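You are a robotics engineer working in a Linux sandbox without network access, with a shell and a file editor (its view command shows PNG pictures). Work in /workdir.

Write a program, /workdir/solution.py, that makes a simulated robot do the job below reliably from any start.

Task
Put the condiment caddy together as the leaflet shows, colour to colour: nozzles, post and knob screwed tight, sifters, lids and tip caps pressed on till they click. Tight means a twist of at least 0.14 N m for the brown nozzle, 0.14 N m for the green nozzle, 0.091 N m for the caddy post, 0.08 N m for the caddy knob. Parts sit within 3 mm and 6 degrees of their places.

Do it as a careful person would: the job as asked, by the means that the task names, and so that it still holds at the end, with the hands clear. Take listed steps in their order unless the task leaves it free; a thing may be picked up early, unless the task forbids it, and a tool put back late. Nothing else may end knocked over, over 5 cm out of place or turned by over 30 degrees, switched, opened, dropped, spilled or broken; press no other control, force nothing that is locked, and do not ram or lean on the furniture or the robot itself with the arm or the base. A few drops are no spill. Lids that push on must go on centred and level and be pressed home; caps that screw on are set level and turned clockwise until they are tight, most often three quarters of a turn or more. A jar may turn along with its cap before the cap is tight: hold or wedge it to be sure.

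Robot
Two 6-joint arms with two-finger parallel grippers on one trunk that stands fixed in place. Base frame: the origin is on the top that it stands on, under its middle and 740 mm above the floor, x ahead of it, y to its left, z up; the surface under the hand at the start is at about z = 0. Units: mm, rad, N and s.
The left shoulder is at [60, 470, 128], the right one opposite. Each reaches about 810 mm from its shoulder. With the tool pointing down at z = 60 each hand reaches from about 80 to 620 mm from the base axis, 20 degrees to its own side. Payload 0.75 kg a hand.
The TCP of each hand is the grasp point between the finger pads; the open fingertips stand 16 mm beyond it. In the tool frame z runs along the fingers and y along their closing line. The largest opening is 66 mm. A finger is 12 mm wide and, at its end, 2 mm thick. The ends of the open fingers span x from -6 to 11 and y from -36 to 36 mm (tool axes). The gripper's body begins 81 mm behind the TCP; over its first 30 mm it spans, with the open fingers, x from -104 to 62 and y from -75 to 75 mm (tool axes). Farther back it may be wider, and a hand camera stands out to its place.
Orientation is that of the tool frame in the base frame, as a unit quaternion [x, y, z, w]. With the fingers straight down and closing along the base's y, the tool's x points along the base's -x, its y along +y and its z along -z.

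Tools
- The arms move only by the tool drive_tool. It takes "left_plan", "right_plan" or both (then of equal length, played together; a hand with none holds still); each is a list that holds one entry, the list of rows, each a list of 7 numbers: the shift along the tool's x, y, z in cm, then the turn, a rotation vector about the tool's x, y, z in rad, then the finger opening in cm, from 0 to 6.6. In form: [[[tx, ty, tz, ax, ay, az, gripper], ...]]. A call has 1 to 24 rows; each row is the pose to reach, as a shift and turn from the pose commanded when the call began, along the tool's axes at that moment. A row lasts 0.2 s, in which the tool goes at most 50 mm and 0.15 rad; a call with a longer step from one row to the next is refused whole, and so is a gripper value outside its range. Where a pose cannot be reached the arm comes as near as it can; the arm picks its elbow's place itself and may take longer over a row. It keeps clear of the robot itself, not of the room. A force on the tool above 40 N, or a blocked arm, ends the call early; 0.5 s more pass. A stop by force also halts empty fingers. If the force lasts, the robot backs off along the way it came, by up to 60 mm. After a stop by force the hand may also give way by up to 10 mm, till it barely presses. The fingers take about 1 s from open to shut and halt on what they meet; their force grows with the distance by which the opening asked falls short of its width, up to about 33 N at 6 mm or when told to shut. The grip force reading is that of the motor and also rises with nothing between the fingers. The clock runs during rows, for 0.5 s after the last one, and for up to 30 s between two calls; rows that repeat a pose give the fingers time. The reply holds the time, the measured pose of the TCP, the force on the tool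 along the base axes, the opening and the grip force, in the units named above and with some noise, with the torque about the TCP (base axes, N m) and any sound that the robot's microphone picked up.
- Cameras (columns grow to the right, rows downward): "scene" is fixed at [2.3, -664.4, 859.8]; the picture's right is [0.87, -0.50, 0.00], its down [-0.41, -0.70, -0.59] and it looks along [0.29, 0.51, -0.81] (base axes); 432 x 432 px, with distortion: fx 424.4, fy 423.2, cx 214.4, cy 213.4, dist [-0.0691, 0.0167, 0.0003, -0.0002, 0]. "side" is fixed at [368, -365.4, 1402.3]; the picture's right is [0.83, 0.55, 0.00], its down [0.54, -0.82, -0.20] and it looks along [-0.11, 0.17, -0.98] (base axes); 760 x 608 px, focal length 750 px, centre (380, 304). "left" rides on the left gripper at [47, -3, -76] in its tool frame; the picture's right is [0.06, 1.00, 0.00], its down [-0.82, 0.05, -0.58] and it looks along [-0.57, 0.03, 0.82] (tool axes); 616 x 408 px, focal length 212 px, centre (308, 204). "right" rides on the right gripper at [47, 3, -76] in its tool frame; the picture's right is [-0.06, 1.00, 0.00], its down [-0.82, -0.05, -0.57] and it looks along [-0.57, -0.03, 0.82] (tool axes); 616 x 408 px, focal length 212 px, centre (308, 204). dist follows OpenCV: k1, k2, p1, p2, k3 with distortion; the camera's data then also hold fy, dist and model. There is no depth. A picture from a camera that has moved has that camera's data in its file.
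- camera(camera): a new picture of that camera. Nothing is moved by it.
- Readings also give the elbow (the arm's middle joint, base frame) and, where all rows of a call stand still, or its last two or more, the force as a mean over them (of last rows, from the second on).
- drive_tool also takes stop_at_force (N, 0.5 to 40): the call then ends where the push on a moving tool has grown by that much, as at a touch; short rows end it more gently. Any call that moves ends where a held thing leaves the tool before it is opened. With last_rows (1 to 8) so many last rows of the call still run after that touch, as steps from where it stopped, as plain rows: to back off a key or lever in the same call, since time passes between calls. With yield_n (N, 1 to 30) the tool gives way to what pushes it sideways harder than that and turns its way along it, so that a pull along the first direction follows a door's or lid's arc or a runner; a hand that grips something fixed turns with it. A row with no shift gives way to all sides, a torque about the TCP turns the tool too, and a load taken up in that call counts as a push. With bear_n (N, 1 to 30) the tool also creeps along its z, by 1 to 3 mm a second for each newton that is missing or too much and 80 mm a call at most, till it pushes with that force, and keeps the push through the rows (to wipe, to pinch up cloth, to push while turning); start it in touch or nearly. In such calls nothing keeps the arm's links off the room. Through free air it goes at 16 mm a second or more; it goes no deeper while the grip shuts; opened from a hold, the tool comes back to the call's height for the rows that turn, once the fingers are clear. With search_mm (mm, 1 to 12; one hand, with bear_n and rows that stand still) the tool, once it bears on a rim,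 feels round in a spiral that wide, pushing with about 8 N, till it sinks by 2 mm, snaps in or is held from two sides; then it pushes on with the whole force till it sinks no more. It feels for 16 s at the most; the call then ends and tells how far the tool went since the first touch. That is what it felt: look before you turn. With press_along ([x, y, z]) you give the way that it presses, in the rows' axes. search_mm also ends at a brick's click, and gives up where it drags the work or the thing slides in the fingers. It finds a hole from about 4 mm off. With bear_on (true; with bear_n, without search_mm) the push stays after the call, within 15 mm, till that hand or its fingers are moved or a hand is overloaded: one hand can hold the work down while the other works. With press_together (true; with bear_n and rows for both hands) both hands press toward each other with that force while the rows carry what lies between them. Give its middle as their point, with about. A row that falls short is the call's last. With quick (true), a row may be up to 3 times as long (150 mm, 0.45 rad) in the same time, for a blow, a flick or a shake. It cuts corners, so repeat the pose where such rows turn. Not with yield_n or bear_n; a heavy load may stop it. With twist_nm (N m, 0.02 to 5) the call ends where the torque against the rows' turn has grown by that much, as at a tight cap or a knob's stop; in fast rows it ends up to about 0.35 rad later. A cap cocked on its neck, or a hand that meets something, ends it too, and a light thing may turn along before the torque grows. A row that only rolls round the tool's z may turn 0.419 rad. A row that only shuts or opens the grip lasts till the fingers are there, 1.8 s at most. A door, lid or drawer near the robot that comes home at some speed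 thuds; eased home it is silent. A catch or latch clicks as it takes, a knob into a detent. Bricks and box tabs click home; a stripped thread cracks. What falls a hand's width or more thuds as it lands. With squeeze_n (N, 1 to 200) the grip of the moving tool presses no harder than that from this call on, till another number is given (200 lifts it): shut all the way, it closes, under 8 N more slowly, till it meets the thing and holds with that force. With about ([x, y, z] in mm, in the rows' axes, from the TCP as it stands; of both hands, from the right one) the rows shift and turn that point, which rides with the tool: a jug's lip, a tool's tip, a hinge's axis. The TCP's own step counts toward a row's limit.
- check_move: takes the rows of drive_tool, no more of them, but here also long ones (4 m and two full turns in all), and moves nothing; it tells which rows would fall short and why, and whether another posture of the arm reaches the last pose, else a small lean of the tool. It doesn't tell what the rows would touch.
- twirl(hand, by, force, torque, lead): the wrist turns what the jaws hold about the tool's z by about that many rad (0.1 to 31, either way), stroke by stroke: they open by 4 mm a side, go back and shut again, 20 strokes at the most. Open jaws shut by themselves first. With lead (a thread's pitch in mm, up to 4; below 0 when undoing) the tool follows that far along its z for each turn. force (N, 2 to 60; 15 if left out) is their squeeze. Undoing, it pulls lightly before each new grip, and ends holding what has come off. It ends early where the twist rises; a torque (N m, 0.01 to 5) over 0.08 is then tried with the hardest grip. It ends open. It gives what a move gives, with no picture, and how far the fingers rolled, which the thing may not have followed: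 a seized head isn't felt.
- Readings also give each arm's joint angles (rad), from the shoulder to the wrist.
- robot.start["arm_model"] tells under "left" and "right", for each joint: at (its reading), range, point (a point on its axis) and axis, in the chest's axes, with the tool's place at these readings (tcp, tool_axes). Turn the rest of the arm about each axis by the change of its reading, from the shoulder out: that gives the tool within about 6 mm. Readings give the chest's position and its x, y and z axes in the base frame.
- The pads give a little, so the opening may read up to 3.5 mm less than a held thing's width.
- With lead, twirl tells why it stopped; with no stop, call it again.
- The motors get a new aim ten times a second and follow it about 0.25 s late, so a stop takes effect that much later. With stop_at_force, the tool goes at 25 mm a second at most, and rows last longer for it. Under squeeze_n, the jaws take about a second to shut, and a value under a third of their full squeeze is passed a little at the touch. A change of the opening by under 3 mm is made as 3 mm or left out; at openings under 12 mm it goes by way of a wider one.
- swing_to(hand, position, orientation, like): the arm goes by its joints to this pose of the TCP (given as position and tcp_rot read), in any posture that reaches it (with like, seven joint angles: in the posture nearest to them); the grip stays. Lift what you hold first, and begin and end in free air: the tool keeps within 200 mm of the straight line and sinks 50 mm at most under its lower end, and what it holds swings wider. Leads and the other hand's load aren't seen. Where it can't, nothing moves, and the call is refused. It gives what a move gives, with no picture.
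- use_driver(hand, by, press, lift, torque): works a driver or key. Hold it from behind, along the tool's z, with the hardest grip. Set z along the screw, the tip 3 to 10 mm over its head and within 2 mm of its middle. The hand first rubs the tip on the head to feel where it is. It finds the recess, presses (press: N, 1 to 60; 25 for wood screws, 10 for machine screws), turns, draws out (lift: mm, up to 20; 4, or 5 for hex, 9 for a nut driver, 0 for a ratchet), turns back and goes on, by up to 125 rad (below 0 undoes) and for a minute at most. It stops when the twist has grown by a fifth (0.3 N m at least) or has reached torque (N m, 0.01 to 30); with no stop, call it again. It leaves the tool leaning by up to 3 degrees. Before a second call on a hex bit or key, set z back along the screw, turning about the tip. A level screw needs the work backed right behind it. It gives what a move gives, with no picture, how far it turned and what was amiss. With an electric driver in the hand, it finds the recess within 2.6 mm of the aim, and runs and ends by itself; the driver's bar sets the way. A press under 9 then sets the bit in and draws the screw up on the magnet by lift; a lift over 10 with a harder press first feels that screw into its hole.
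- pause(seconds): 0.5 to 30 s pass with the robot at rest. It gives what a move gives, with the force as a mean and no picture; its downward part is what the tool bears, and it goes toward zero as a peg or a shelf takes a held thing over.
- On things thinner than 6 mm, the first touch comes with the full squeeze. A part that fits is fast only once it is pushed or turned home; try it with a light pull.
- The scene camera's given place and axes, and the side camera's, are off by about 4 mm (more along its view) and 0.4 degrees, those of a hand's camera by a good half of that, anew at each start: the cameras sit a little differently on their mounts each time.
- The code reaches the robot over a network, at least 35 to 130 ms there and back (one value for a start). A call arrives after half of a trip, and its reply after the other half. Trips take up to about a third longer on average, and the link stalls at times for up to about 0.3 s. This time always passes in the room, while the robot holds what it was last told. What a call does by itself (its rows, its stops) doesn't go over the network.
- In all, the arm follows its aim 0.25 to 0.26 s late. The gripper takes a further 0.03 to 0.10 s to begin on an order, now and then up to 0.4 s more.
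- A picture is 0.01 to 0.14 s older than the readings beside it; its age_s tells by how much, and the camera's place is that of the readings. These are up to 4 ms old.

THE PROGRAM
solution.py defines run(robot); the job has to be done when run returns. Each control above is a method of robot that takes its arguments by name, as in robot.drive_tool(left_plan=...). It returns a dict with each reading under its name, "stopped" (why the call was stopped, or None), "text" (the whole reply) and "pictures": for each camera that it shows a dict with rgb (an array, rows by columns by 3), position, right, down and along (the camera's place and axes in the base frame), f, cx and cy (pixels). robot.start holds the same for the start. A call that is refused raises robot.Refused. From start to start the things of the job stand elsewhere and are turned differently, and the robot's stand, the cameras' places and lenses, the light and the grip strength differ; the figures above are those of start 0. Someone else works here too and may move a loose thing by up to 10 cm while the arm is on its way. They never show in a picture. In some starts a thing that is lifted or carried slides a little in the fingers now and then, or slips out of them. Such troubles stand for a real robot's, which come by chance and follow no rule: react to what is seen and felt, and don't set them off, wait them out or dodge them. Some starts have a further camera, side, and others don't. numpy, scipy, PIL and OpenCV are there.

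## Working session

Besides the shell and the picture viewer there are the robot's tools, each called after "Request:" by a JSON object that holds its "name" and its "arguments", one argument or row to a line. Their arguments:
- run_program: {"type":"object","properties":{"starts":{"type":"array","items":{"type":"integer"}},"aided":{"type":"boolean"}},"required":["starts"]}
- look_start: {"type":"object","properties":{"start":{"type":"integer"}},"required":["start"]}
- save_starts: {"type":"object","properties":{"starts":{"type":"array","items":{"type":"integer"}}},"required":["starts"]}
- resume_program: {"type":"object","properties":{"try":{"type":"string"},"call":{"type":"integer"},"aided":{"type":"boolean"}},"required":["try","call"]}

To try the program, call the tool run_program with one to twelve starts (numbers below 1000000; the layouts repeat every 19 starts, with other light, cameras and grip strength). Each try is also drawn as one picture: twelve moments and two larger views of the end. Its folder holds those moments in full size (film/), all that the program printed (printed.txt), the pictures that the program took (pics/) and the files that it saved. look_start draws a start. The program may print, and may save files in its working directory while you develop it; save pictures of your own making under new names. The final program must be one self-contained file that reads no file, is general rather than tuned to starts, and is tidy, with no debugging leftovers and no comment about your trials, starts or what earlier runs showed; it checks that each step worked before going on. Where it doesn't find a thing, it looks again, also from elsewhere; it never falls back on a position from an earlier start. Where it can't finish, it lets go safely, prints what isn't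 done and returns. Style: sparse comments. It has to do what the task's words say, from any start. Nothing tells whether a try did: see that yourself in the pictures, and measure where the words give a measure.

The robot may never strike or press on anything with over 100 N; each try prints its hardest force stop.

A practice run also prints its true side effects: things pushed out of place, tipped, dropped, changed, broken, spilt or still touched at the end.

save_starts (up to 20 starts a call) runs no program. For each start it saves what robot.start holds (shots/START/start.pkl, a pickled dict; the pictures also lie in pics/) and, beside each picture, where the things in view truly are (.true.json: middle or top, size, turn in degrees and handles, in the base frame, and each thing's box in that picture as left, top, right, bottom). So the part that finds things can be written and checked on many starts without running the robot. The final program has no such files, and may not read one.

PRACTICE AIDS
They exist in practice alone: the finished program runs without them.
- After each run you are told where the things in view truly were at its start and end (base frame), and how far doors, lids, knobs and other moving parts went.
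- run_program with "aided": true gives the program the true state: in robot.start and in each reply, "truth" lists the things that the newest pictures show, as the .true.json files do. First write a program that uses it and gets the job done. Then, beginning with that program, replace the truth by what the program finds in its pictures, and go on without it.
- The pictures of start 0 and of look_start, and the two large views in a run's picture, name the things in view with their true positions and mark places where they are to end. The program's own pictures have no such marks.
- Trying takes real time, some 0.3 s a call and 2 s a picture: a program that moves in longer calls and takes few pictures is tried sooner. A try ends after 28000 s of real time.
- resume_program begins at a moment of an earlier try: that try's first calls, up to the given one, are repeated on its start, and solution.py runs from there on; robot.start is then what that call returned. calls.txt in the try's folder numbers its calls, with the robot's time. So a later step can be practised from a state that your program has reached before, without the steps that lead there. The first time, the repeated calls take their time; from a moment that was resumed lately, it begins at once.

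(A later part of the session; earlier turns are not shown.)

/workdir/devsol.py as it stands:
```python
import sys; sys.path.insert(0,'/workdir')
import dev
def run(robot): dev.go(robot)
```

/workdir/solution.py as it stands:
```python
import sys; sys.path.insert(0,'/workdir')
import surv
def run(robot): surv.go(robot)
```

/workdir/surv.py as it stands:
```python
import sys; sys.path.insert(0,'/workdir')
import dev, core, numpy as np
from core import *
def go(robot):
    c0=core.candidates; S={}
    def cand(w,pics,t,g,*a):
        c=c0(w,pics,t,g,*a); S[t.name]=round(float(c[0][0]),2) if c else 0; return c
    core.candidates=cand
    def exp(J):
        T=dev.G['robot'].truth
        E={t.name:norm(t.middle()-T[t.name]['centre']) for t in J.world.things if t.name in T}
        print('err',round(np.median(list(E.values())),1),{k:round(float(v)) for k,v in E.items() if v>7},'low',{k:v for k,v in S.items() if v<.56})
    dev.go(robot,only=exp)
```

Request:
{"name": "run_program", "arguments": {
  "starts": [113,1021,1024,1065,1007,1005,1031,1062,1076,1058,1027,1070],
  "aided": true
}}

```text
start 113: the program ran to its end; ended at 30 s after 22 calls; force stops 0; side effects: none; picture: runs/039_start113/film.png
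truly, at the start (base frame, mm): condiment caddy middle [337.0, -133.0, 16.0], turned -94.0 degrees; blue salt shaker middle [424.0, 240.0, 38.0], turned -102.0 degrees; grey pepper shaker middle [434.0, -367.0, 38.0], turned 156.0 degrees; brown soy sauce cruet middle [424.0, -450.0, 59.0], turned -114.0 degrees; red chilli shaker middle [380.0, 177.0, 38.0], turned -2.0 degrees; yellow garlic shaker middle [350.0, -520.0, 38.0], turned -78.0 degrees; green vinegar cruet middle [422.0, 51.0, 59.0], turned -30.0 degrees; blue sifter middle [258.0, -378.0, 11.0], turned 73.0 degrees; blue shaker lid middle [276.0, 100.0, 14.0], turned 90.0 degrees; grey sifter middle [276.0, 170.0, 11.0], turned 90.0 degrees; grey shaker lid middle [361.0, -320.0, 14.0], turned -53.0 degrees; brown nozzle middle [261.0, 42.0, 22.0], turned 74.0 degrees; brown tip cap middle [276.0, -450.0, 17.0], turned 90.0 degrees; red sifter middle [350.0, -450.0, 11.0], turned 90.0 degrees; red shaker lid middle [276.0, -310.0, 14.0], turned 90.0 degrees; yellow sifter middle [338.0, 92.0, 11.0], turned -176.0 degrees
truly, at the end (base frame, mm): condiment caddy middle [337.0, -133.0, 16.0], turned -94.0 degrees; blue salt shaker middle [424.0, 240.0, 38.0], turned -102.0 degrees; grey pepper shaker middle [434.0, -367.0, 38.0], turned 156.0 degrees; brown soy sauce cruet middle [424.0, -450.0, 59.0], turned -114.0 degrees; red chilli shaker middle [380.0, 177.0, 38.0], turned -2.0 degrees; yellow garlic shaker middle [350.0, -520.0, 38.0], turned -78.0 degrees; green vinegar cruet middle [422.0, 51.0, 59.0], turned -30.0 degrees; blue sifter middle [258.0, -378.0, 11.0], turned 73.0 degrees; blue shaker lid middle [276.0, 100.0, 14.0], turned 90.0 degrees; grey sifter middle [276.0, 170.0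, 11.0], turned 90.0 degrees; grey shaker lid middle [361.0, -320.0, 14.0], turned -53.0 degrees; brown nozzle middle [261.0, 42.0, 22.0], turned 74.0 degrees; brown tip cap middle [276.0, -450.0, 17.0], turned 90.0 degrees; red sifter middle [350.0, -450.0, 11.0], turned 90.0 degrees; red shaker lid middle [276.0, -310.0, 14.0], turned 90.0 degrees; yellow sifter middle [338.0, 92.0, 11.0], turned -176.0 degrees
missing after survey []
err 2.9 {} low {'red shaker': 0.46}
cpu 17

start 1021: the program ran to its end; ended at 29 s after 22 calls; force stops 0; side effects: none; picture: runs/039_start1021/film.png
truly, at the start (base frame, mm): condiment caddy middle [290.0, 73.0, 16.0], turned -87.0 degrees; blue salt shaker middle [374.0, 440.0, 38.0], turned -102.0 degrees; grey pepper shaker middle [363.0, -176.0, 38.0], turned -128.0 degrees; brown soy sauce cruet middle [374.0, -250.0, 59.0], turned -114.0 degrees; red chilli shaker middle [300.0, 370.0, 38.0], turned -78.0 degrees; yellow garlic shaker middle [300.0, -320.0, 38.0], turned -78.0 degrees; green vinegar cruet middle [378.0, 346.0, 59.0], turned -154.0 degrees; blue sifter middle [226.0, -180.0, 11.0], turned 90.0 degrees; blue shaker lid middle [226.0, 300.0, 14.0], turned 90.0 degrees; grey sifter middle [226.0, 370.0, 11.0], turned 90.0 degrees; grey shaker lid middle [300.0, -110.0, 14.0], turned 90.0 degrees; brown nozzle middle [299.0, 274.0, 22.0], turned -15.0 degrees; brown tip cap middle [226.0, -250.0, 17.0], turned 90.0 degrees; red sifter middle [300.0, -250.0, 11.0], turned 90.0 degrees; red shaker lid middle [226.0, -110.0, 14.0], turned 90.0 degrees; yellow sifter middle [368.0, 229.0, 11.0], turned -101.0 degrees
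truly, at the end (base frame, mm): condiment caddy middle [290.0, 73.0, 16.0], turned -87.0 degrees; blue salt shaker middle [374.0, 440.0, 38.0], turned -102.0 degrees; grey pepper shaker middle [363.0, -176.0, 38.0], turned -128.0 degrees; brown soy sauce cruet middle [374.0, -250.0, 59.0], turned -114.0 degrees; red chilli shaker middle [300.0, 370.0, 38.0], turned -78.0 degrees; yellow garlic shaker middle [300.0, -320.0, 38.0], turned -78.0 degrees; green vinegar cruet middle [378.0, 346.0, 59.0], turned -154.0 degrees; blue sifter middle [226.0, -180.0, 11.0], turned 90.0 degrees; blue shaker lid middle [226.0, 300.0, 14.0], turned 90.0 degrees; grey sifter middle [226.0, 370.0, 11.0], turned 90.0 degrees; grey shaker lid middle [300.0, -110.0, 14.0], turned 90.0 degrees; brown nozzle middle [299.0, 274.0, 22.0], turned -15.0 degrees; brown tip cap middle [226.0, -250.0, 17.0], turned 90.0 degrees; red sifter middle [300.0, -250.0, 11.0], turned 90.0 degrees; red shaker lid middle [226.0, -110.0, 14.0], turned 90.0 degrees; yellow sifter middle [368.0, 229.0, 11.0], turned -101.0 degrees
missing after survey []
err 2.3 {} low {}
cpu 16

start 1024: the program ran to its end; ended at 29 s after 22 calls; force stops 0; side effects: none; picture: runs/039_start1024/film.png
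truly, at the start (base frame, mm): condiment caddy middle [365.0, 9.0, 16.0], turned -96.0 degrees; blue salt shaker middle [424.0, 390.0, 38.0], turned -102.0 degrees; grey pepper shaker middle [424.0, -230.0, 38.0], turned -78.0 degrees; brown soy sauce cruet middle [424.0, -300.0, 59.0], turned -114.0 degrees; red chilli shaker middle [350.0, 320.0, 38.0], turned -78.0 degrees; yellow garlic shaker middle [350.0, -370.0, 38.0], turned -78.0 degrees; green vinegar cruet middle [394.0, 238.0, 59.0], turned -130.0 degrees; blue sifter middle [276.0, -230.0, 11.0], turned 90.0 degrees; blue shaker lid middle [276.0, 250.0, 14.0], turned 90.0 degrees; grey sifter middle [276.0, 320.0, 11.0], turned 90.0 degrees; grey shaker lid middle [350.0, -160.0, 14.0], turned 90.0 degrees; brown nozzle middle [263.0, 158.0, 22.0], turned -115.0 degrees; brown tip cap middle [276.0, -300.0, 17.0], turned 90.0 degrees; red sifter middle [350.0, -300.0, 11.0], turned 90.0 degrees; red shaker lid middle [264.0, -151.0, 14.0], turned 62.0 degrees; yellow sifter middle [399.0, 164.0, 11.0], turned 79.0 degrees
truly, at the end (base frame, mm): condiment caddy middle [365.0, 9.0, 16.0], turned -96.0 degrees; blue salt shaker middle [424.0, 390.0, 38.0], turned -102.0 degrees; grey pepper shaker middle [424.0, -230.0, 38.0], turned -78.0 degrees; brown soy sauce cruet middle [424.0, -300.0, 59.0], turned -114.0 degrees; red chilli shaker middle [350.0, 320.0, 38.0], turned -78.0 degrees; yellow garlic shaker middle [350.0, -370.0, 38.0], turned -78.0 degrees; green vinegar cruet middle [394.0, 238.0, 59.0], turned -130.0 degrees; blue sifter middle [276.0, -230.0, 11.0], turned 90.0 degrees; blue shaker lid middle [276.0, 250.0, 14.0], turned 90.0 degrees; grey sifter middle [276.0, 320.0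, 11.0], turned 90.0 degrees; grey shaker lid middle [350.0, -160.0, 14.0], turned 90.0 degrees; brown nozzle middle [263.0, 158.0, 22.0], turned -115.0 degrees; brown tip cap middle [276.0, -300.0, 17.0], turned 90.0 degrees; red sifter middle [350.0, -300.0, 11.0], turned 90.0 degrees; red shaker lid middle [264.0, -151.0, 14.0], turned 62.0 degrees; yellow sifter middle [399.0, 164.0, 11.0], turned 79.0 degrees
missing after survey []
err 8.3 {'caddy': 9, 'green cruet': 9, 'brown cruet': 8, 'yellow shaker': 7, 'red shaker': 10, 'grey shaker': 8, 'blue shaker': 10, 'brown nozzle': 9, 'yellow sifter': 9, 'red sifter': 7, 'grey sifter': 9, 'blue sifter': 7, 'red lid': 8, 'grey lid': 8, 'blue lid': 9, 'brown tip cap': 7} low {}
cpu 16

start 1065: the program ran to its end; ended at 28 s after 22 calls; force stops 0; side effects: none; picture: runs/039_start1065/film.png
truly, at the start (base frame, mm): condiment caddy middle [256.0, 48.0, 16.0], turned 93.0 degrees; blue salt shaker middle [374.0, 440.0, 38.0], turned -102.0 degrees; grey pepper shaker middle [374.0, -180.0, 38.0], turned -78.0 degrees; brown soy sauce cruet middle [374.0, -250.0, 59.0], turned -114.0 degrees; red chilli shaker middle [293.0, 348.0, 38.0], turned -173.0 degrees; yellow garlic shaker middle [300.0, -320.0, 38.0], turned -78.0 degrees; green vinegar cruet middle [374.0, 300.0, 59.0], turned -66.0 degrees; blue sifter middle [226.0, -180.0, 11.0], turned 90.0 degrees; blue shaker lid middle [384.0, 373.0, 14.0], turned -29.0 degrees; grey sifter middle [226.0, 370.0, 11.0], turned 90.0 degrees; grey shaker lid middle [300.0, -110.0, 14.0], turned 90.0 degrees; brown nozzle middle [249.0, 227.0, 22.0], turned -70.0 degrees; brown tip cap middle [226.0, -250.0, 17.0], turned 90.0 degrees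; red sifter middle [300.0, -250.0, 11.0], turned 90.0 degrees; red shaker lid middle [211.0, -98.0, 14.0], turned 4.0 degrees; yellow sifter middle [357.0, 227.0, 11.0], turned 148.0 degrees
truly, at the end (base frame, mm): condiment caddy middle [256.0, 48.0, 16.0], turned 93.0 degrees; blue salt shaker middle [374.0, 440.0, 38.0], turned -102.0 degrees; grey pepper shaker middle [374.0, -180.0, 38.0], turned -78.0 degrees; brown soy sauce cruet middle [374.0, -250.0, 59.0], turned -114.0 degrees; red chilli shaker middle [293.0, 348.0, 38.0], turned -173.0 degrees; yellow garlic shaker middle [300.0, -320.0, 38.0], turned -78.0 degrees; green vinegar cruet middle [374.0, 300.0, 59.0], turned -66.0 degrees; blue sifter middle [226.0, -180.0, 11.0], turned 90.0 degrees; blue shaker lid middle [384.0, 373.0, 14.0], turned -29.0 degrees; grey sifter middle [226.0, 370.0, 11.0], turned 90.0 degrees; grey shaker lid middle [300.0, -110.0, 14.0], turned 90.0 degrees; brown nozzle middle [249.0, 227.0, 22.0], turned -70.0 degrees; brown tip cap middle [226.0, -250.0, 17.0], turned 90.0 degrees; red sifter middle [300.0, -250.0, 11.0], turned 90.0 degrees; red shaker lid middle [211.0, -98.0, 14.0], turned 4.0 degrees; yellow sifter middle [357.0, 227.0, 11.0], turned 148.0 degrees
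missing after survey []
err 2.3 {} low {}
cpu 14

start 1007: the program ran to its end; ended at 29 s after 22 calls; force stops 0; side effects: none; picture: runs/039_start1007/film.png
truly, at the start (base frame, mm): condiment caddy middle [364.0, -137.0, 16.0], turned -100.0 degrees; blue salt shaker middle [424.0, 240.0, 38.0], turned -102.0 degrees; grey pepper shaker middle [424.0, -380.0, 38.0], turned -78.0 degrees; brown soy sauce cruet middle [424.0, -450.0, 59.0], turned -114.0 degrees; red chilli shaker middle [415.0, 171.0, 38.0], turned -122.0 degrees; yellow garlic shaker middle [350.0, -520.0, 38.0], turned -78.0 degrees; green vinegar cruet middle [380.0, 89.0, 59.0], turned 111.0 degrees; blue sifter middle [284.0, -396.0, 11.0], turned 34.0 degrees; blue shaker lid middle [265.0, 101.0, 14.0], turned -26.0 degrees; grey sifter middle [276.0, 170.0, 11.0], turned 90.0 degrees; grey shaker lid middle [346.0, -293.0, 14.0], turned 167.0 degrees; brown nozzle middle [276.0, 30.0, 22.0], turned 90.0 degrees; brown tip cap middle [276.0, -450.0, 17.0], turned 90.0 degrees; red sifter middle [350.0, -450.0, 11.0], turned 90.0 degrees; red shaker lid middle [267.0, -317.0, 14.0], turned 165.0 degrees; yellow sifter middle [360.0, 17.0, 11.0], turned 141.0 degrees
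truly, at the end (base frame, mm): condiment caddy middle [364.0, -137.0, 16.0], turned -100.0 degrees; blue salt shaker middle [424.0, 240.0, 38.0], turned -102.0 degrees; grey pepper shaker middle [424.0, -380.0, 38.0], turned -78.0 degrees; brown soy sauce cruet middle [424.0, -450.0, 59.0], turned -114.0 degrees; red chilli shaker middle [415.0, 171.0, 38.0], turned -122.0 degrees; yellow garlic shaker middle [350.0, -520.0, 38.0], turned -78.0 degrees; green vinegar cruet middle [380.0, 89.0, 59.0], turned 111.0 degrees; blue sifter middle [284.0, -396.0, 11.0], turned 34.0 degrees; blue shaker lid middle [265.0, 101.0, 14.0], turned -26.0 degrees; grey sifter middle [276.0, 170.0, 11.0], turned 90.0 degrees; grey shaker lid middle [346.0, -293.0, 14.0], turned 167.0 degrees; brown nozzle middle [276.0, 30.0, 22.0], turned 90.0 degrees; brown tip cap middle [276.0, -450.0, 17.0], turned 90.0 degrees; red sifter middle [350.0, -450.0, 11.0], turned 90.0 degrees; red shaker lid middle [267.0, -317.0, 14.0], turned 165.0 degrees; yellow sifter middle [360.0, 17.0, 11.0], turned 141.0 degrees
missing after survey []
err 5.5 {} low {}
cpu 15

start 1005: the program ran to its end; ended at 29 s after 22 calls; force stops 0; side effects: none; picture: runs/039_start1005/film.png
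truly, at the start (base frame, mm): condiment caddy middle [365.0, 9.0, 16.0], turned -96.0 degrees; blue salt shaker middle [424.0, 390.0, 38.0], turned -102.0 degrees; grey pepper shaker middle [424.0, -230.0, 38.0], turned -78.0 degrees; brown soy sauce cruet middle [424.0, -300.0, 59.0], turned -114.0 degrees; red chilli shaker middle [350.0, 320.0, 38.0], turned -78.0 degrees; yellow garlic shaker middle [350.0, -370.0, 38.0], turned -78.0 degrees; green vinegar cruet middle [394.0, 238.0, 59.0], turned -130.0 degrees; blue sifter middle [276.0, -230.0, 11.0], turned 90.0 degrees; blue shaker lid middle [276.0, 250.0, 14.0], turned 90.0 degrees; grey sifter middle [276.0, 320.0, 11.0], turned 90.0 degrees; grey shaker lid middle [350.0, -160.0, 14.0], turned 90.0 degrees; brown nozzle middle [263.0, 158.0, 22.0], turned -115.0 degrees; brown tip cap middle [276.0, -300.0, 17.0], turned 90.0 degrees; red sifter middle [350.0, -300.0, 11.0], turned 90.0 degrees; red shaker lid middle [264.0, -151.0, 14.0], turned 62.0 degrees; yellow sifter middle [399.0, 164.0, 11.0], turned 79.0 degrees
truly, at the end (base frame, mm): condiment caddy middle [365.0, 9.0, 16.0], turned -96.0 degrees; blue salt shaker middle [424.0, 390.0, 38.0], turned -102.0 degrees; grey pepper shaker middle [424.0, -230.0, 38.0], turned -78.0 degrees; brown soy sauce cruet middle [424.0, -300.0, 59.0], turned -114.0 degrees; red chilli shaker middle [350.0, 320.0, 38.0], turned -78.0 degrees; yellow garlic shaker middle [350.0, -370.0, 38.0], turned -78.0 degrees; green vinegar cruet middle [394.0, 238.0, 59.0], turned -130.0 degrees; blue sifter middle [276.0, -230.0, 11.0], turned 90.0 degrees; blue shaker lid middle [276.0, 250.0, 14.0], turned 90.0 degrees; grey sifter middle [276.0, 320.0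, 11.0], turned 90.0 degrees; grey shaker lid middle [350.0, -160.0, 14.0], turned 90.0 degrees; brown nozzle middle [263.0, 158.0, 22.0], turned -115.0 degrees; brown tip cap middle [276.0, -300.0, 17.0], turned 90.0 degrees; red sifter middle [350.0, -300.0, 11.0], turned 90.0 degrees; red shaker lid middle [264.0, -151.0, 14.0], turned 62.0 degrees; yellow sifter middle [399.0, 164.0, 11.0], turned 79.0 degrees
missing after survey []
err 6.6 {'green cruet': 7, 'red shaker': 8, 'blue shaker': 8, 'yellow sifter': 7, 'grey sifter': 8, 'blue lid': 7} low {}
cpu 15

start 1031: the program ran to its end; ended at 29 s after 22 calls; force stops 0; side effects: none; picture: runs/039_start1031/film.png
truly, at the start (base frame, mm): condiment caddy middle [364.0, -2.0, 16.0], turned -91.0 degrees; blue salt shaker middle [424.0, 390.0, 38.0], turned -102.0 degrees; grey pepper shaker middle [424.0, -230.0, 38.0], turned -78.0 degrees; brown soy sauce cruet middle [424.0, -300.0, 59.0], turned -114.0 degrees; red chilli shaker middle [343.0, 291.0, 38.0], turned -10.0 degrees; yellow garlic shaker middle [350.0, -370.0, 38.0], turned -78.0 degrees; green vinegar cruet middle [410.0, 223.0, 59.0], turned -16.0 degrees; blue sifter middle [276.0, -230.0, 11.0], turned 90.0 degrees; blue shaker lid middle [276.0, 250.0, 14.0], turned 90.0 degrees; grey sifter middle [260.0, 315.0, 11.0], turned -100.0 degrees; grey shaker lid middle [379.0, -168.0, 14.0], turned 178.0 degrees; brown nozzle middle [407.0, 307.0, 22.0], turned -178.0 degrees; brown tip cap middle [276.0, -300.0, 17.0], turned 90.0 degrees; red sifter middle [350.0, -300.0, 11.0], turned 90.0 degrees; red shaker lid middle [276.0, -160.0, 14.0], turned 90.0 degrees; yellow sifter middle [306.0, 163.0,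 11.0], turned 84.0 degrees
truly, at the end (base frame, mm): condiment caddy middle [364.0, -2.0, 16.0], turned -91.0 degrees; blue salt shaker middle [424.0, 390.0, 38.0], turned -102.0 degrees; grey pepper shaker middle [424.0, -230.0, 38.0], turned -78.0 degrees; brown soy sauce cruet middle [424.0, -300.0, 59.0], turned -114.0 degrees; red chilli shaker middle [343.0, 291.0, 38.0], turned -10.0 degrees; yellow garlic shaker middle [350.0, -370.0, 38.0], turned -78.0 degrees; green vinegar cruet middle [410.0, 223.0, 59.0], turned -16.0 degrees; blue sifter middle [276.0, -230.0, 11.0], turned 90.0 degrees; blue shaker lid middle [276.0, 250.0, 14.0], turned 90.0 degrees; grey sifter middle [260.0, 315.0, 11.0], turned -100.0 degrees; grey shaker lid middle [379.0, -168.0, 14.0], turned 178.0 degrees; brown nozzle middle [407.0, 307.0, 22.0], turned -178.0 degrees; brown tip cap middle [276.0, -300.0, 17.0], turned 90.0 degrees; red sifter middle [350.0, -300.0, 11.0], turned 90.0 degrees; red shaker lid middle [276.0, -160.0, 14.0], turned 90.0 degrees; yellow sifter middle [306.0, 163.0, 11.0], turned 84.0 degrees
missing after survey []
err 2.8 {} low {}
cpu 15

start 1062: the program ran to its end; ended at 29 s after 22 calls; force stops 0; side effects: none; picture: runs/039_start1062/film.png
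truly, at the start (base frame, mm): condiment caddy middle [365.0, 9.0, 16.0], turned -96.0 degrees; blue salt shaker middle [424.0, 390.0, 38.0], turned -102.0 degrees; grey pepper shaker middle [424.0, -230.0, 38.0], turned -78.0 degrees; brown soy sauce cruet middle [424.0, -300.0, 59.0], turned -114.0 degrees; red chilli shaker middle [350.0, 320.0, 38.0], turned -78.0 degrees; yellow garlic shaker middle [350.0, -370.0, 38.0], turned -78.0 degrees; green vinegar cruet middle [394.0, 238.0, 59.0], turned -130.0 degrees; blue sifter middle [276.0, -230.0, 11.0], turned 90.0 degrees; blue shaker lid middle [276.0, 250.0, 14.0], turned 90.0 degrees; grey sifter middle [276.0, 320.0, 11.0], turned 90.0 degrees; grey shaker lid middle [350.0, -160.0, 14.0], turned 90.0 degrees; brown nozzle middle [263.0, 158.0, 22.0], turned -115.0 degrees; brown tip cap middle [276.0, -300.0, 17.0], turned 90.0 degrees; red sifter middle [350.0, -300.0, 11.0], turned 90.0 degrees; red shaker lid middle [264.0, -151.0, 14.0], turned 62.0 degrees; yellow sifter middle [399.0, 164.0, 11.0], turned 79.0 degrees
truly, at the end (base frame, mm): condiment caddy middle [365.0, 9.0, 16.0], turned -96.0 degrees; blue salt shaker middle [424.0, 390.0, 38.0], turned -102.0 degrees; grey pepper shaker middle [424.0, -230.0, 38.0], turned -78.0 degrees; brown soy sauce cruet middle [424.0, -300.0, 59.0], turned -114.0 degrees; red chilli shaker middle [350.0, 320.0, 38.0], turned -78.0 degrees; yellow garlic shaker middle [350.0, -370.0, 38.0], turned -78.0 degrees; green vinegar cruet middle [394.0, 238.0, 59.0], turned -130.0 degrees; blue sifter middle [276.0, -230.0, 11.0], turned 90.0 degrees; blue shaker lid middle [276.0, 250.0, 14.0], turned 90.0 degrees; grey sifter middle [276.0, 320.0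, 11.0], turned 90.0 degrees; grey shaker lid middle [350.0, -160.0, 14.0], turned 90.0 degrees; brown nozzle middle [263.0, 158.0, 22.0], turned -115.0 degrees; brown tip cap middle [276.0, -300.0, 17.0], turned 90.0 degrees; red sifter middle [350.0, -300.0, 11.0], turned 90.0 degrees; red shaker lid middle [264.0, -151.0, 14.0], turned 62.0 degrees; yellow sifter middle [399.0, 164.0, 11.0], turned 79.0 degrees
missing after survey []
err 7.0 {'caddy': 7, 'green cruet': 8, 'red shaker': 9, 'blue shaker': 9, 'brown nozzle': 7, 'yellow sifter': 8, 'grey sifter': 8, 'blue lid': 8} low {}
cpu 15

start 1076: the program ran to its end; ended at 29 s after 22 calls; force stops 0; side effects: none; picture: runs/039_start1076/film.png
truly, at the start (base frame, mm): condiment caddy middle [341.0, -147.0, 16.0], turned -91.0 degrees; blue salt shaker middle [424.0, 240.0, 38.0], turned -102.0 degrees; grey pepper shaker middle [424.0, -380.0, 38.0], turned -78.0 degrees; brown soy sauce cruet middle [424.0, -450.0, 59.0], turned -114.0 degrees; red chilli shaker middle [386.0, 167.0, 38.0], turned -171.0 degrees; yellow garlic shaker middle [350.0, -520.0, 38.0], turned -78.0 degrees; green vinegar cruet middle [424.0, 100.0, 59.0], turned -66.0 degrees; blue sifter middle [279.0, -415.0, 11.0], turned -28.0 degrees; blue shaker lid middle [269.0, 83.0, 14.0], turned 179.0 degrees; grey sifter middle [295.0, 171.0, 11.0], turned -20.0 degrees; grey shaker lid middle [350.0, -310.0, 14.0], turned 90.0 degrees; brown nozzle middle [290.0, 28.0, 22.0], turned 104.0 degrees; brown tip cap middle [428.0, -279.0, 13.0], turned -178.0 degrees; red sifter middle [350.0, -450.0, 11.0], turned 90.0 degrees; red shaker lid middle [276.0, -310.0, 14.0], turned 90.0 degrees; yellow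 sifter middle [350.0, 100.0, 11.0], turned 90.0 degrees
truly, at the end (base frame, mm): condiment caddy middle [341.0, -147.0, 16.0], turned -91.0 degrees; blue salt shaker middle [424.0, 240.0, 38.0], turned -102.0 degrees; grey pepper shaker middle [424.0, -380.0, 38.0], turned -78.0 degrees; brown soy sauce cruet middle [424.0, -450.0, 59.0], turned -114.0 degrees; red chilli shaker middle [386.0, 167.0, 38.0], turned -171.0 degrees; yellow garlic shaker middle [350.0, -520.0, 38.0], turned -78.0 degrees; green vinegar cruet middle [424.0, 100.0, 59.0], turned -66.0 degrees; blue sifter middle [279.0, -415.0, 11.0], turned -28.0 degrees; blue shaker lid middle [269.0, 83.0, 14.0], turned 179.0 degrees; grey sifter middle [295.0, 171.0, 11.0], turned -20.0 degrees; grey shaker lid middle [350.0, -310.0, 14.0], turned 90.0 degrees; brown nozzle middle [290.0, 28.0, 22.0], turned 104.0 degrees; brown tip cap middle [428.0, -279.0, 13.0], turned -178.0 degrees; red sifter middle [350.0, -450.0, 11.0], turned 90.0 degrees; red shaker lid middle [276.0, -310.0, 14.0], turned 90.0 degrees; yellow sifter middle [350.0, 100.0, 11.0], turned 90.0 degrees
missing after survey []
err 3.0 {} low {}
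cpu 17

start 1058: the program ran to its end; ended at 29 s after 22 calls; force stops 0; side effects: none; picture: runs/039_start1058/film.png
truly, at the start (base frame, mm): condiment caddy middle [373.0, -148.0, 16.0], turned -90.0 degrees; blue salt shaker middle [424.0, 240.0, 38.0], turned -102.0 degrees; grey pepper shaker middle [424.0, -380.0, 38.0], turned -78.0 degrees; brown soy sauce cruet middle [431.0, -458.0, 59.0], turned 112.0 degrees; red chilli shaker middle [415.0, 169.0, 38.0], turned -113.0 degrees; yellow garlic shaker middle [350.0, -520.0, 38.0], turned -78.0 degrees; green vinegar cruet middle [424.0, 100.0, 59.0], turned -66.0 degrees; blue sifter middle [276.0, -380.0, 11.0], turned 90.0 degrees; blue shaker lid middle [291.0, 107.0, 14.0], turned 84.0 degrees; grey sifter middle [347.0, 20.0, 11.0], turned -89.0 degrees; grey shaker lid middle [350.0, -310.0, 14.0], turned 90.0 degrees; brown nozzle middle [322.0, 168.0, 22.0], turned 15.0 degrees; brown tip cap middle [255.0, -423.0, 13.0], turned -96.0 degrees; red sifter middle [350.0, -450.0, 11.0], turned 90.0 degrees; red shaker lid middle [276.0, -310.0, 14.0], turned 90.0 degrees; yellow sifter middle [350.0, 100.0, 11.0], turned 90.0 degrees
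truly, at the end (base frame, mm): condiment caddy middle [373.0, -148.0, 16.0], turned -90.0 degrees; blue salt shaker middle [424.0, 240.0, 38.0], turned -102.0 degrees; grey pepper shaker middle [424.0, -380.0, 38.0], turned -78.0 degrees; brown soy sauce cruet middle [431.0, -458.0, 59.0], turned 112.0 degrees; red chilli shaker middle [415.0, 169.0, 38.0], turned -113.0 degrees; yellow garlic shaker middle [350.0, -520.0, 38.0], turned -78.0 degrees; green vinegar cruet middle [424.0, 100.0, 59.0], turned -66.0 degrees; blue sifter middle [276.0, -380.0, 11.0], turned 90.0 degrees; blue shaker lid middle [291.0, 107.0, 14.0], turned 84.0 degrees; grey sifter middle [347.0, 20.0, 11.0], turned -89.0 degrees; grey shaker lid middle [350.0, -310.0, 14.0], turned 90.0 degrees; brown nozzle middle [322.0, 168.0, 22.0], turned 15.0 degrees; brown tip cap middle [255.0, -423.0, 13.0], turned -96.0 degrees; red sifter middle [350.0, -450.0, 11.0], turned 90.0 degrees; red shaker lid middle [276.0, -310.0, 14.0], turned 90.0 degrees; yellow sifter middle [350.0, 100.0, 11.0], turned 90.0 degrees
missing after survey []
err 4.7 {} low {}
cpu 15

start 1027: the program ran to its end; ended at 31 s after 22 calls; force stops 0; side effects: none; picture: runs/039_start1027/film.png
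truly, at the start (base frame, mm): condiment caddy middle [256.0, 49.0, 16.0], turned 93.0 degrees; blue salt shaker middle [374.0, 440.0, 38.0], turned -102.0 degrees; grey pepper shaker middle [374.0, -180.0, 38.0], turned -78.0 degrees; brown soy sauce cruet middle [374.0, -250.0, 59.0], turned -114.0 degrees; red chilli shaker middle [293.0, 348.0, 38.0], turned -173.0 degrees; yellow garlic shaker middle [300.0, -320.0, 38.0], turned -78.0 degrees; green vinegar cruet middle [374.0, 300.0, 59.0], turned -66.0 degrees; blue sifter middle [226.0, -180.0, 11.0], turned 90.0 degrees; blue shaker lid middle [384.0, 373.0, 14.0], turned -29.0 degrees; grey sifter middle [226.0, 370.0, 11.0], turned 90.0 degrees; grey shaker lid middle [300.0, -110.0, 14.0], turned 90.0 degrees; brown nozzle middle [249.0, 227.0, 22.0], turned -70.0 degrees; brown tip cap middle [226.0, -250.0, 17.0], turned 90.0 degrees; red sifter middle [300.0, -250.0, 11.0], turned 90.0 degrees; red shaker lid middle [211.0, -98.0, 14.0], turned 4.0 degrees; yellow sifter middle [357.0, 227.0, 11.0], turned 148.0 degrees
truly, at the end (base frame, mm): condiment caddy middle [256.0, 49.0, 16.0], turned 93.0 degrees; blue salt shaker middle [374.0, 440.0, 38.0], turned -102.0 degrees; grey pepper shaker middle [374.0, -180.0, 38.0], turned -78.0 degrees; brown soy sauce cruet middle [374.0, -250.0, 59.0], turned -114.0 degrees; red chilli shaker middle [293.0, 348.0, 38.0], turned -173.0 degrees; yellow garlic shaker middle [300.0, -320.0, 38.0], turned -78.0 degrees; green vinegar cruet middle [374.0, 300.0, 59.0], turned -66.0 degrees; blue sifter middle [226.0, -180.0, 11.0], turned 90.0 degrees; blue shaker lid middle [384.0, 373.0, 14.0], turned -29.0 degrees; grey sifter middle [226.0, 370.0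, 11.0], turned 90.0 degrees; grey shaker lid middle [300.0, -110.0, 14.0], turned 90.0 degrees; brown nozzle middle [249.0, 227.0, 22.0], turned -70.0 degrees; brown tip cap middle [226.0, -250.0, 17.0], turned 90.0 degrees; red sifter middle [300.0, -250.0, 11.0], turned 90.0 degrees; red shaker lid middle [211.0, -98.0, 14.0], turned 4.0 degrees; yellow sifter middle [357.0, 227.0, 11.0], turned 148.0 degrees
missing after survey []
err 1.8 {} low {}
cpu 15

start 1070: the program ran to its end; ended at 27 s after 22 calls; force stops 0; side effects: none; picture: runs/039_start1070/film.png
truly, at the start (base frame, mm): condiment caddy middle [347.0, 3.0, 16.0], turned -86.0 degrees; blue salt shaker middle [424.0, 390.0, 38.0], turned -102.0 degrees; grey pepper shaker middle [424.0, -230.0, 38.0], turned -78.0 degrees; brown soy sauce cruet middle [424.0, -300.0, 59.0], turned -114.0 degrees; red chilli shaker middle [350.0, 320.0, 38.0], turned -78.0 degrees; yellow garlic shaker middle [350.0, -370.0, 38.0], turned -78.0 degrees; green vinegar cruet middle [425.0, 296.0, 59.0], turned -147.0 degrees; blue sifter middle [276.0, -230.0, 11.0], turned 90.0 degrees; blue shaker lid middle [434.0, 170.0, 14.0], turned -167.0 degrees; grey sifter middle [259.0, 314.0, 11.0], turned 147.0 degrees; grey shaker lid middle [367.0, -163.0, 14.0], turned -36.0 degrees; brown nozzle middle [265.0, 233.0, 22.0], turned -1.0 degrees; brown tip cap middle [276.0, -300.0, 17.0], turned 90.0 degrees; red sifter middle [350.0, -300.0, 11.0], turned 90.0 degrees; red shaker lid middle [276.0, -160.0, 14.0], turned 90.0 degrees; yellow sifter middle [350.0, 250.0, 11.0], turned 90.0 degrees
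truly, at the end (base frame, mm): condiment caddy middle [347.0, 3.0, 16.0], turned -86.0 degrees; blue salt shaker middle [424.0, 390.0, 38.0], turned -102.0 degrees; grey pepper shaker middle [424.0, -230.0, 38.0], turned -78.0 degrees; brown soy sauce cruet middle [424.0, -300.0, 59.0], turned -114.0 degrees; red chilli shaker middle [350.0, 320.0, 38.0], turned -78.0 degrees; yellow garlic shaker middle [350.0, -370.0, 38.0], turned -78.0 degrees; green vinegar cruet middle [425.0, 296.0, 59.0], turned -147.0 degrees; blue sifter middle [276.0, -230.0, 11.0], turned 90.0 degrees; blue shaker lid middle [434.0, 170.0, 14.0], turned -167.0 degrees; grey sifter middle [259.0, 314.0, 11.0], turned 147.0 degrees; grey shaker lid middle [367.0, -163.0, 14.0], turned -36.0 degrees; brown nozzle middle [265.0, 233.0, 22.0], turned -1.0 degrees; brown tip cap middle [276.0, -300.0, 17.0], turned 90.0 degrees; red sifter middle [350.0, -300.0, 11.0], turned 90.0 degrees; red shaker lid middle [276.0, -160.0, 14.0], turned 90.0 degrees; yellow sifter middle [350.0, 250.0, 11.0], turned 90.0 degrees
missing after survey []
err 2.2 {} low {}
cpu 15
```

```bash
cd /workdir; cp devsol.py solution.py; rm -rf runs/039_start*/ck runs/034_start113/ov/0[3-9]* runs/034_start113/ov/[12]*
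```

```text
(no output)
```

Request:
{"name": "run_program", "arguments": {
  "starts": [113,1007,1065,1058],
  "aided": false
}}

```text
start 113: the program ran to its end; ended at 1414 s after 1065 calls; force stops 0; side effects: none; picture: runs/040_start113/film.png
truly, at the start (base frame, mm): condiment caddy middle [337.0, -133.0, 16.0], turned -94.0 degrees; blue salt shaker middle [424.0, 240.0, 38.0], turned -102.0 degrees; grey pepper shaker middle [434.0, -367.0, 38.0], turned 156.0 degrees; brown soy sauce cruet middle [424.0, -450.0, 59.0], turned -114.0 degrees; red chilli shaker middle [380.0, 177.0, 38.0], turned -2.0 degrees; yellow garlic shaker middle [350.0, -520.0, 38.0], turned -78.0 degrees; green vinegar cruet middle [422.0, 51.0, 59.0], turned -30.0 degrees; blue sifter middle [258.0, -378.0, 11.0], turned 73.0 degrees; blue shaker lid middle [276.0, 100.0, 14.0], turned 90.0 degrees; grey sifter middle [276.0, 170.0, 11.0], turned 90.0 degrees; grey shaker lid middle [361.0, -320.0, 14.0], turned -53.0 degrees; brown nozzle middle [261.0, 42.0, 22.0], turned 74.0 degrees; brown tip cap middle [276.0, -450.0, 17.0], turned 90.0 degrees; red sifter middle [350.0, -450.0, 11.0], turned 90.0 degrees; red shaker lid middle [276.0, -310.0, 14.0], turned 90.0 degrees; yellow sifter middle [338.0, 92.0, 11.0], turned -176.0 degrees
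truly, at the end (base frame, mm): condiment caddy middle [335.0, -135.0, 16.0], turned -95.0 degrees; blue salt shaker middle [287.0, -101.0, 50.0], turned -58.0 degrees; grey pepper shaker middle [281.0, -160.0, 50.0], turned -85.0 degrees; brown soy sauce cruet middle [386.0, -169.0, 71.0], turned -133.0 degrees; red chilli shaker middle [330.0, -195.0, 50.0], turned 0.0 degrees; yellow garlic shaker middle [341.0, -75.0, 50.0], turned -72.0 degrees; green vinegar cruet middle [390.0, -111.0, 71.0], turned -109.0 degrees; blue sifter middle [287.0, -101.0, 81.0], turned 72.0 degrees; blue shaker lid middle [287.0, -101.0, 87.0], turned 119.0 degrees; grey sifter middle [281.0, -160.0, 81.0], turned 91.0 degrees; grey shaker lid middle [281.0, -160.0, 87.0], turned 82.0 degrees; brown nozzle middle [386.0, -169.0, 132.0], turned 14.0 degrees; brown tip cap middle [386.0, -169.0, 142.0], turned 90.0 degrees; red sifter middle [330.0, -195.0, 81.0], turned 104.0 degrees; red shaker lid middle [330.0, -195.0, 87.0], turned 119.0 degrees; yellow sifter middle [341.0, -75.0, 81.0], turned -177.0 degrees
missing after survey []
yellow shaker seated; calls 22-50 t 76 off [0.1 0.9 0.1]
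red shaker seated; calls 50-97 t 139 off [0.5 1.1 0. ]
grey shaker seated; calls 97-128 t 182 off [0.5 0.5 0.1]
blue shaker seated; calls 128-177 t 244 off [ 0.8 -0.1  0. ]
yellow sifter seated; calls 177-231 t 313 off [0.1 0.  0.1]
red sifter seated; calls 231-262 t 349 off [-0.1 -0.2 -0.1]
grey sifter seated; calls 262-315 t 413 off [0.2 0.  0.2]
blue sifter seated; calls 315-347 t 449 off [-0.1 -0.2 -0. ]
yellow lid seated; calls 347-399 t 514 off [0.  0.  0.4]
red lid seated; calls 399-431 t 549 off [ 0.3 -0.1  0.4]
grey lid seated; calls 431-461 t 588 off [0.1 0.  0.1]
blue lid seated; calls 461-519 t 661 off [-0.1  0.2  0.2]
green cruet seated; calls 519-576 t 735 off [0.3 0.2 0. ]
brown cruet seated; calls 576-607 t 772 off [0.2 0.5 0. ]
green nozzle seated; calls 607-682 t 868 off [-0.2  0.1  0.3]
brown nozzle seated; calls 682-747 t 957 off [-0.1  0.1  0.2]
green tip cap seated; calls 747-828 t 1066 off [0.  0.  0.1]
brown tip cap seated; calls 828-860 t 1101 off [ 0.1 -0.1  0.2]
post seated; calls 862-939 t 1218 off [-0. -0. -0.]
knob seated; calls 939-1061 t 1402 off [-0.1 -0.   0.2]
The caddy is put together.
cpu 74

start 1007: the program ran to its end; ended at 1294 s after 1046 calls; force stops 0; side effects: none; picture: runs/040_start1007/film.png
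truly, at the start (base frame, mm): condiment caddy middle [364.0, -137.0, 16.0], turned -100.0 degrees; blue salt shaker middle [424.0, 240.0, 38.0], turned -102.0 degrees; grey pepper shaker middle [424.0, -380.0, 38.0], turned -78.0 degrees; brown soy sauce cruet middle [424.0, -450.0, 59.0], turned -114.0 degrees; red chilli shaker middle [415.0, 171.0, 38.0], turned -122.0 degrees; yellow garlic shaker middle [350.0, -520.0, 38.0], turned -78.0 degrees; green vinegar cruet middle [380.0, 89.0, 59.0], turned 111.0 degrees; blue sifter middle [284.0, -396.0, 11.0], turned 34.0 degrees; blue shaker lid middle [265.0, 101.0, 14.0], turned -26.0 degrees; grey sifter middle [276.0, 170.0, 11.0], turned 90.0 degrees; grey shaker lid middle [346.0, -293.0, 14.0], turned 167.0 degrees; brown nozzle middle [276.0, 30.0, 22.0], turned 90.0 degrees; brown tip cap middle [276.0, -450.0, 17.0], turned 90.0 degrees; red sifter middle [350.0, -450.0, 11.0], turned 90.0 degrees; red shaker lid middle [267.0, -317.0, 14.0], turned 165.0 degrees; yellow sifter middle [360.0, 17.0, 11.0], turned 141.0 degrees
truly, at the end (base frame, mm): condiment caddy middle [361.0, -143.0, 16.0], turned -103.0 degrees; blue salt shaker middle [318.0, -102.0, 50.0], turned -75.0 degrees; grey pepper shaker middle [305.0, -160.0, 50.0], turned -35.0 degrees; brown soy sauce cruet middle [406.0, -184.0, 71.0], turned -139.0 degrees; red chilli shaker middle [347.0, -201.0, 50.0], turned -154.0 degrees; yellow garlic shaker middle [373.0, -85.0, 50.0], turned -138.0 degrees; green vinegar cruet middle [419.0, -125.0, 71.0], turned 22.0 degrees; blue sifter middle [318.0, -102.0, 81.0], turned 16.0 degrees; blue shaker lid middle [318.0, -102.0, 87.0], turned -15.0 degrees; grey sifter middle [305.0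, -160.0, 81.0], turned 87.0 degrees; grey shaker lid middle [305.0, -160.0, 87.0], turned 60.0 degrees; brown nozzle middle [406.0, -184.0, 132.0], turned 20.0 degrees; brown tip cap middle [406.0, -184.0, 142.0], turned 88.0 degrees; red sifter middle [347.0, -201.0, 81.0], turned 104.0 degrees; red shaker lid middle [347.0, -201.0, 87.0], turned 163.0 degrees; yellow sifter middle [373.0, -85.0, 81.0], turned 48.0 degrees
missing after survey []
yellow shaker seated; calls 22-59 t 89 off [-0.3 -0.   0.1]
red shaker seated; calls 59-114 t 157 off [-0.9 -0.7  0.1]
grey shaker seated; calls 114-143 t 193 off [-0.  -0.1  0.1]
blue shaker seated; calls 143-194 t 252 off [ 0.3 -0.8  0. ]
yellow sifter seated; calls 194-228 t 289 off [ 0.1 -0.   0.1]
red sifter seated; calls 228-262 t 325 off [0.2 0.  0.1]
grey sifter seated; calls 262-318 t 386 off [0.2 0.  0.2]
blue sifter seated; calls 318-351 t 421 off [0.2 0.  0.2]
yellow lid seated; calls 351-403 t 482 off [ 0.  -0.   0.4]
red lid seated; calls 403-433 t 513 off [ 0.1 -0.   0.4]
grey lid seated; calls 433-467 t 552 off [ 0.  -0.   0.1]
blue lid seated; calls 467-524 t 616 off [0.1 0.  0.1]
green cruet seated; calls 524-580 t 686 off [-1.   0.4  0. ]
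brown cruet seated; calls 580-608 t 719 off [0.2 0.7 0. ]
green nozzle seated; calls 608-682 t 810 off [-0.   0.1  0.2]
brown nozzle seated; calls 682-747 t 893 off [-0.   0.1  0.2]
green tip cap seated; calls 747-805 t 965 off [-0.  -0.1  0. ]
brown tip cap seated; calls 805-835 t 997 off [ 0.1 -0.1  0.1]
post seated; calls 837-913 t 1107 off [-0.  -0.  -0.1]
knob seated; calls 913-1042 t 1284 off [-0.1 -0.   0.2]
The caddy is put together.
cpu 72

start 1065: the program ran to its end; ended at 1189 s after 950 calls; force stops 0; side effects: none; picture: runs/040_start1065/film.png
truly, at the start (base frame, mm): condiment caddy middle [256.0, 48.0, 16.0], turned 93.0 degrees; blue salt shaker middle [374.0, 440.0, 38.0], turned -102.0 degrees; grey pepper shaker middle [374.0, -180.0, 38.0], turned -78.0 degrees; brown soy sauce cruet middle [374.0, -250.0, 59.0], turned -114.0 degrees; red chilli shaker middle [293.0, 348.0, 38.0], turned -173.0 degrees; yellow garlic shaker middle [300.0, -320.0, 38.0], turned -78.0 degrees; green vinegar cruet middle [374.0, 300.0, 59.0], turned -66.0 degrees; blue sifter middle [226.0, -180.0, 11.0], turned 90.0 degrees; blue shaker lid middle [384.0, 373.0, 14.0], turned -29.0 degrees; grey sifter middle [226.0, 370.0, 11.0], turned 90.0 degrees; grey shaker lid middle [300.0, -110.0, 14.0], turned 90.0 degrees; brown nozzle middle [249.0, 227.0, 22.0], turned -70.0 degrees; brown tip cap middle [226.0, -250.0, 17.0], turned 90.0 degrees; red sifter middle [300.0, -250.0, 11.0], turned 90.0 degrees; red shaker lid middle [211.0, -98.0, 14.0], turned 4.0 degrees; yellow sifter middle [357.0, 227.0, 11.0], turned 148.0 degrees
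truly, at the end (base frame, mm): condiment caddy middle [252.0, 51.0, 16.0], turned 91.0 degrees; blue salt shaker middle [304.0, 21.0, 50.0], turned -44.0 degrees; grey pepper shaker middle [303.0, 83.0, 50.0], turned -21.0 degrees; brown soy sauce cruet middle [199.0, 81.0, 71.0], turned -147.0 degrees; red chilli shaker middle [250.0, 111.0, 50.0], turned -173.0 degrees; yellow garlic shaker middle [252.0, -8.0, 50.0], turned -81.0 degrees; green vinegar cruet middle [201.0, 20.0, 71.0], turned -153.0 degrees; blue sifter middle [304.0, 21.0, 81.0], turned 87.0 degrees; blue shaker lid middle [304.0, 21.0, 87.0], turned -31.0 degrees; grey sifter middle [303.0, 83.0, 81.0], turned 88.0 degrees; grey shaker lid middle [303.0, 83.0, 87.0], turned 133.0 degrees; brown nozzle middle [199.0, 81.0, 132.0], turned 127.0 degrees; brown tip cap middle [199.0, 81.0, 142.0], turned 87.0 degrees; red sifter middle [250.0, 111.0, 81.0], turned 104.0 degrees; red shaker lid middle [250.0, 111.0, 87.0], turned -148.0 degrees; yellow sifter middle [252.0, -8.0, 81.0], turned 101.0 degrees
missing after survey []
yellow shaker seated; calls 22-49 t 68 off [0.6 0.6 0.1]
red shaker seated; calls 49-75 t 98 off [-0.3 -1.1  0. ]
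grey shaker seated; calls 75-124 t 161 off [ 0.1 -0.8  0.1]
blue shaker seated; calls 124-150 t 193 off [ 0.5 -0.6  0. ]
yellow sifter seated; calls 150-181 t 226 off [ 0.  -0.   0.2]
red sifter seated; calls 181-245 t 296 off [ 0.1 -0.   0. ]
grey sifter seated; calls 245-274 t 326 off [-0.   0.  -0.1]
blue sifter seated; calls 274-308 t 365 off [0.3 0.  0.4]
yellow lid seated; calls 308-346 t 406 off [0.  0.  0.4]
red lid seated; calls 346-378 t 447 off [0.3 0.  0.4]
grey lid seated; calls 378-425 t 504 off [ 0.  -0.   0.3]
blue lid seated; calls 425-454 t 536 off [ 0.  -0.   0.3]
green cruet seated; calls 454-478 t 564 off [ 0.1 -1.1  0. ]
brown cruet seated; calls 478-531 t 631 off [-0.7 -0.2  0. ]
green nozzle seated; calls 531-595 t 715 off [-0.1 -0.   0.2]
brown nozzle seated; calls 595-659 t 798 off [0.1 0.  0.2]
green tip cap seated; calls 659-685 t 826 off [0.1 0.  0.1]
Setback: no clear way for the left arm.
Setback: no clear way for the left arm.
brown tip cap seated; calls 713-741 t 894 off [ 0. -0.  0.]
post seated; calls 747-845 t 1038 off [-0.  -0.   0.1]
knob seated; calls 845-943 t 1178 off [0.  0.  0.2]
The caddy is put together.
cpu 67

start 1058: the program ran to its end; ended at 1357 s after 1079 calls; force stops 0; side effects: none; picture: runs/040_start1058/film.png
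truly, at the start (base frame, mm): condiment caddy middle [373.0, -148.0, 16.0], turned -90.0 degrees; blue salt shaker middle [424.0, 240.0, 38.0], turned -102.0 degrees; grey pepper shaker middle [424.0, -380.0, 38.0], turned -78.0 degrees; brown soy sauce cruet middle [431.0, -458.0, 59.0], turned 112.0 degrees; red chilli shaker middle [415.0, 169.0, 38.0], turned -113.0 degrees; yellow garlic shaker middle [350.0, -520.0, 38.0], turned -78.0 degrees; green vinegar cruet middle [424.0, 100.0, 59.0], turned -66.0 degrees; blue sifter middle [276.0, -380.0, 11.0], turned 90.0 degrees; blue shaker lid middle [291.0, 107.0, 14.0], turned 84.0 degrees; grey sifter middle [347.0, 20.0, 11.0], turned -89.0 degrees; grey shaker lid middle [350.0, -310.0, 14.0], turned 90.0 degrees; brown nozzle middle [322.0, 168.0, 22.0], turned 15.0 degrees; brown tip cap middle [255.0, -423.0, 13.0], turned -96.0 degrees; red sifter middle [350.0, -450.0, 11.0], turned 90.0 degrees; red shaker lid middle [276.0, -310.0, 14.0], turned 90.0 degrees; yellow sifter middle [350.0, 100.0, 11.0], turned 90.0 degrees
truly, at the end (base frame, mm): condiment caddy middle [372.0, -151.0, 16.0], turned -92.0 degrees; blue salt shaker middle [321.0, -120.0, 50.0], turned -59.0 degrees; grey pepper shaker middle [319.0, -180.0, 50.0], turned -35.0 degrees; brown soy sauce cruet middle [422.0, -183.0, 71.0], turned 83.0 degrees; red chilli shaker middle [371.0, -211.0, 50.0], turned -54.0 degrees; yellow garlic shaker middle [373.0, -91.0, 50.0], turned -79.0 degrees; green vinegar cruet middle [425.0, -123.0, 71.0], turned -148.0 degrees; blue sifter middle [321.0, -120.0, 81.0], turned 73.0 degrees; blue shaker lid middle [321.0, -120.0, 87.0], turned 128.0 degrees; grey sifter middle [319.0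, -180.0, 81.0], turned -30.0 degrees; grey shaker lid middle [319.0, -180.0, 87.0], turned 133.0 degrees; brown nozzle middle [422.0, -183.0, 132.0], turned -57.0 degrees; brown tip cap middle [422.0, -183.0, 142.0], turned -76.0 degrees; red sifter middle [371.0, -211.0, 81.0], turned 74.0 degrees; red shaker lid middle [371.0, -211.0, 87.0], turned 118.0 degrees; yellow sifter middle [373.0, -91.0, 81.0], turned 104.0 degrees
missing after survey []
yellow shaker seated; calls 22-47 t 70 off [-0.2  0.8  0.1]
red shaker seated; calls 47-95 t 130 off [ 0.7 -0.5  0. ]
grey shaker seated; calls 95-121 t 163 off [0.2 0.2 0.1]
blue shaker seated; calls 121-170 t 222 off [-0.2 -0.   0. ]
yellow sifter seated; calls 170-225 t 287 off [-0.   0.   0.1]
red sifter seated; calls 225-259 t 323 off [-0.1 -0.2 -0.1]
grey sifter seated; calls 259-291 t 358 off [ 0.1 -0.1  0.2]
blue sifter seated; calls 291-323 t 391 off [0.2 0.  0.2]
yellow lid seated; calls 323-394 t 469 off [0.  0.  0.3]
red lid seated; calls 394-424 t 500 off [ 0.  -0.   0.3]
grey lid seated; calls 424-455 t 532 off [ 0.  -0.   0.3]
blue lid seated; calls 455-509 t 595 off [0.  0.  0.3]
green cruet seated; calls 509-560 t 660 off [-0.1  0.8  0. ]
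brown cruet seated; calls 560-585 t 691 off [ 0.7 -0.   0. ]
green nozzle seated; calls 585-650 t 774 off [-0.1  0.   0.3]
brown nozzle seated; calls 650-737 t 888 off [-0.   0.1  0.2]
green tip cap seated; calls 737-790 t 958 off [ 0.  -0.   0.1]
brown tip cap seated; calls 790-864 t 1057 off [ 0.1 -0.   0.1]
post seated; calls 866-946 t 1172 off [-0. -0.  0.]
knob seated; calls 946-1076 t 1351 off [-0.1 -0.   0.2]
The caddy is put together.
cpu 73
```

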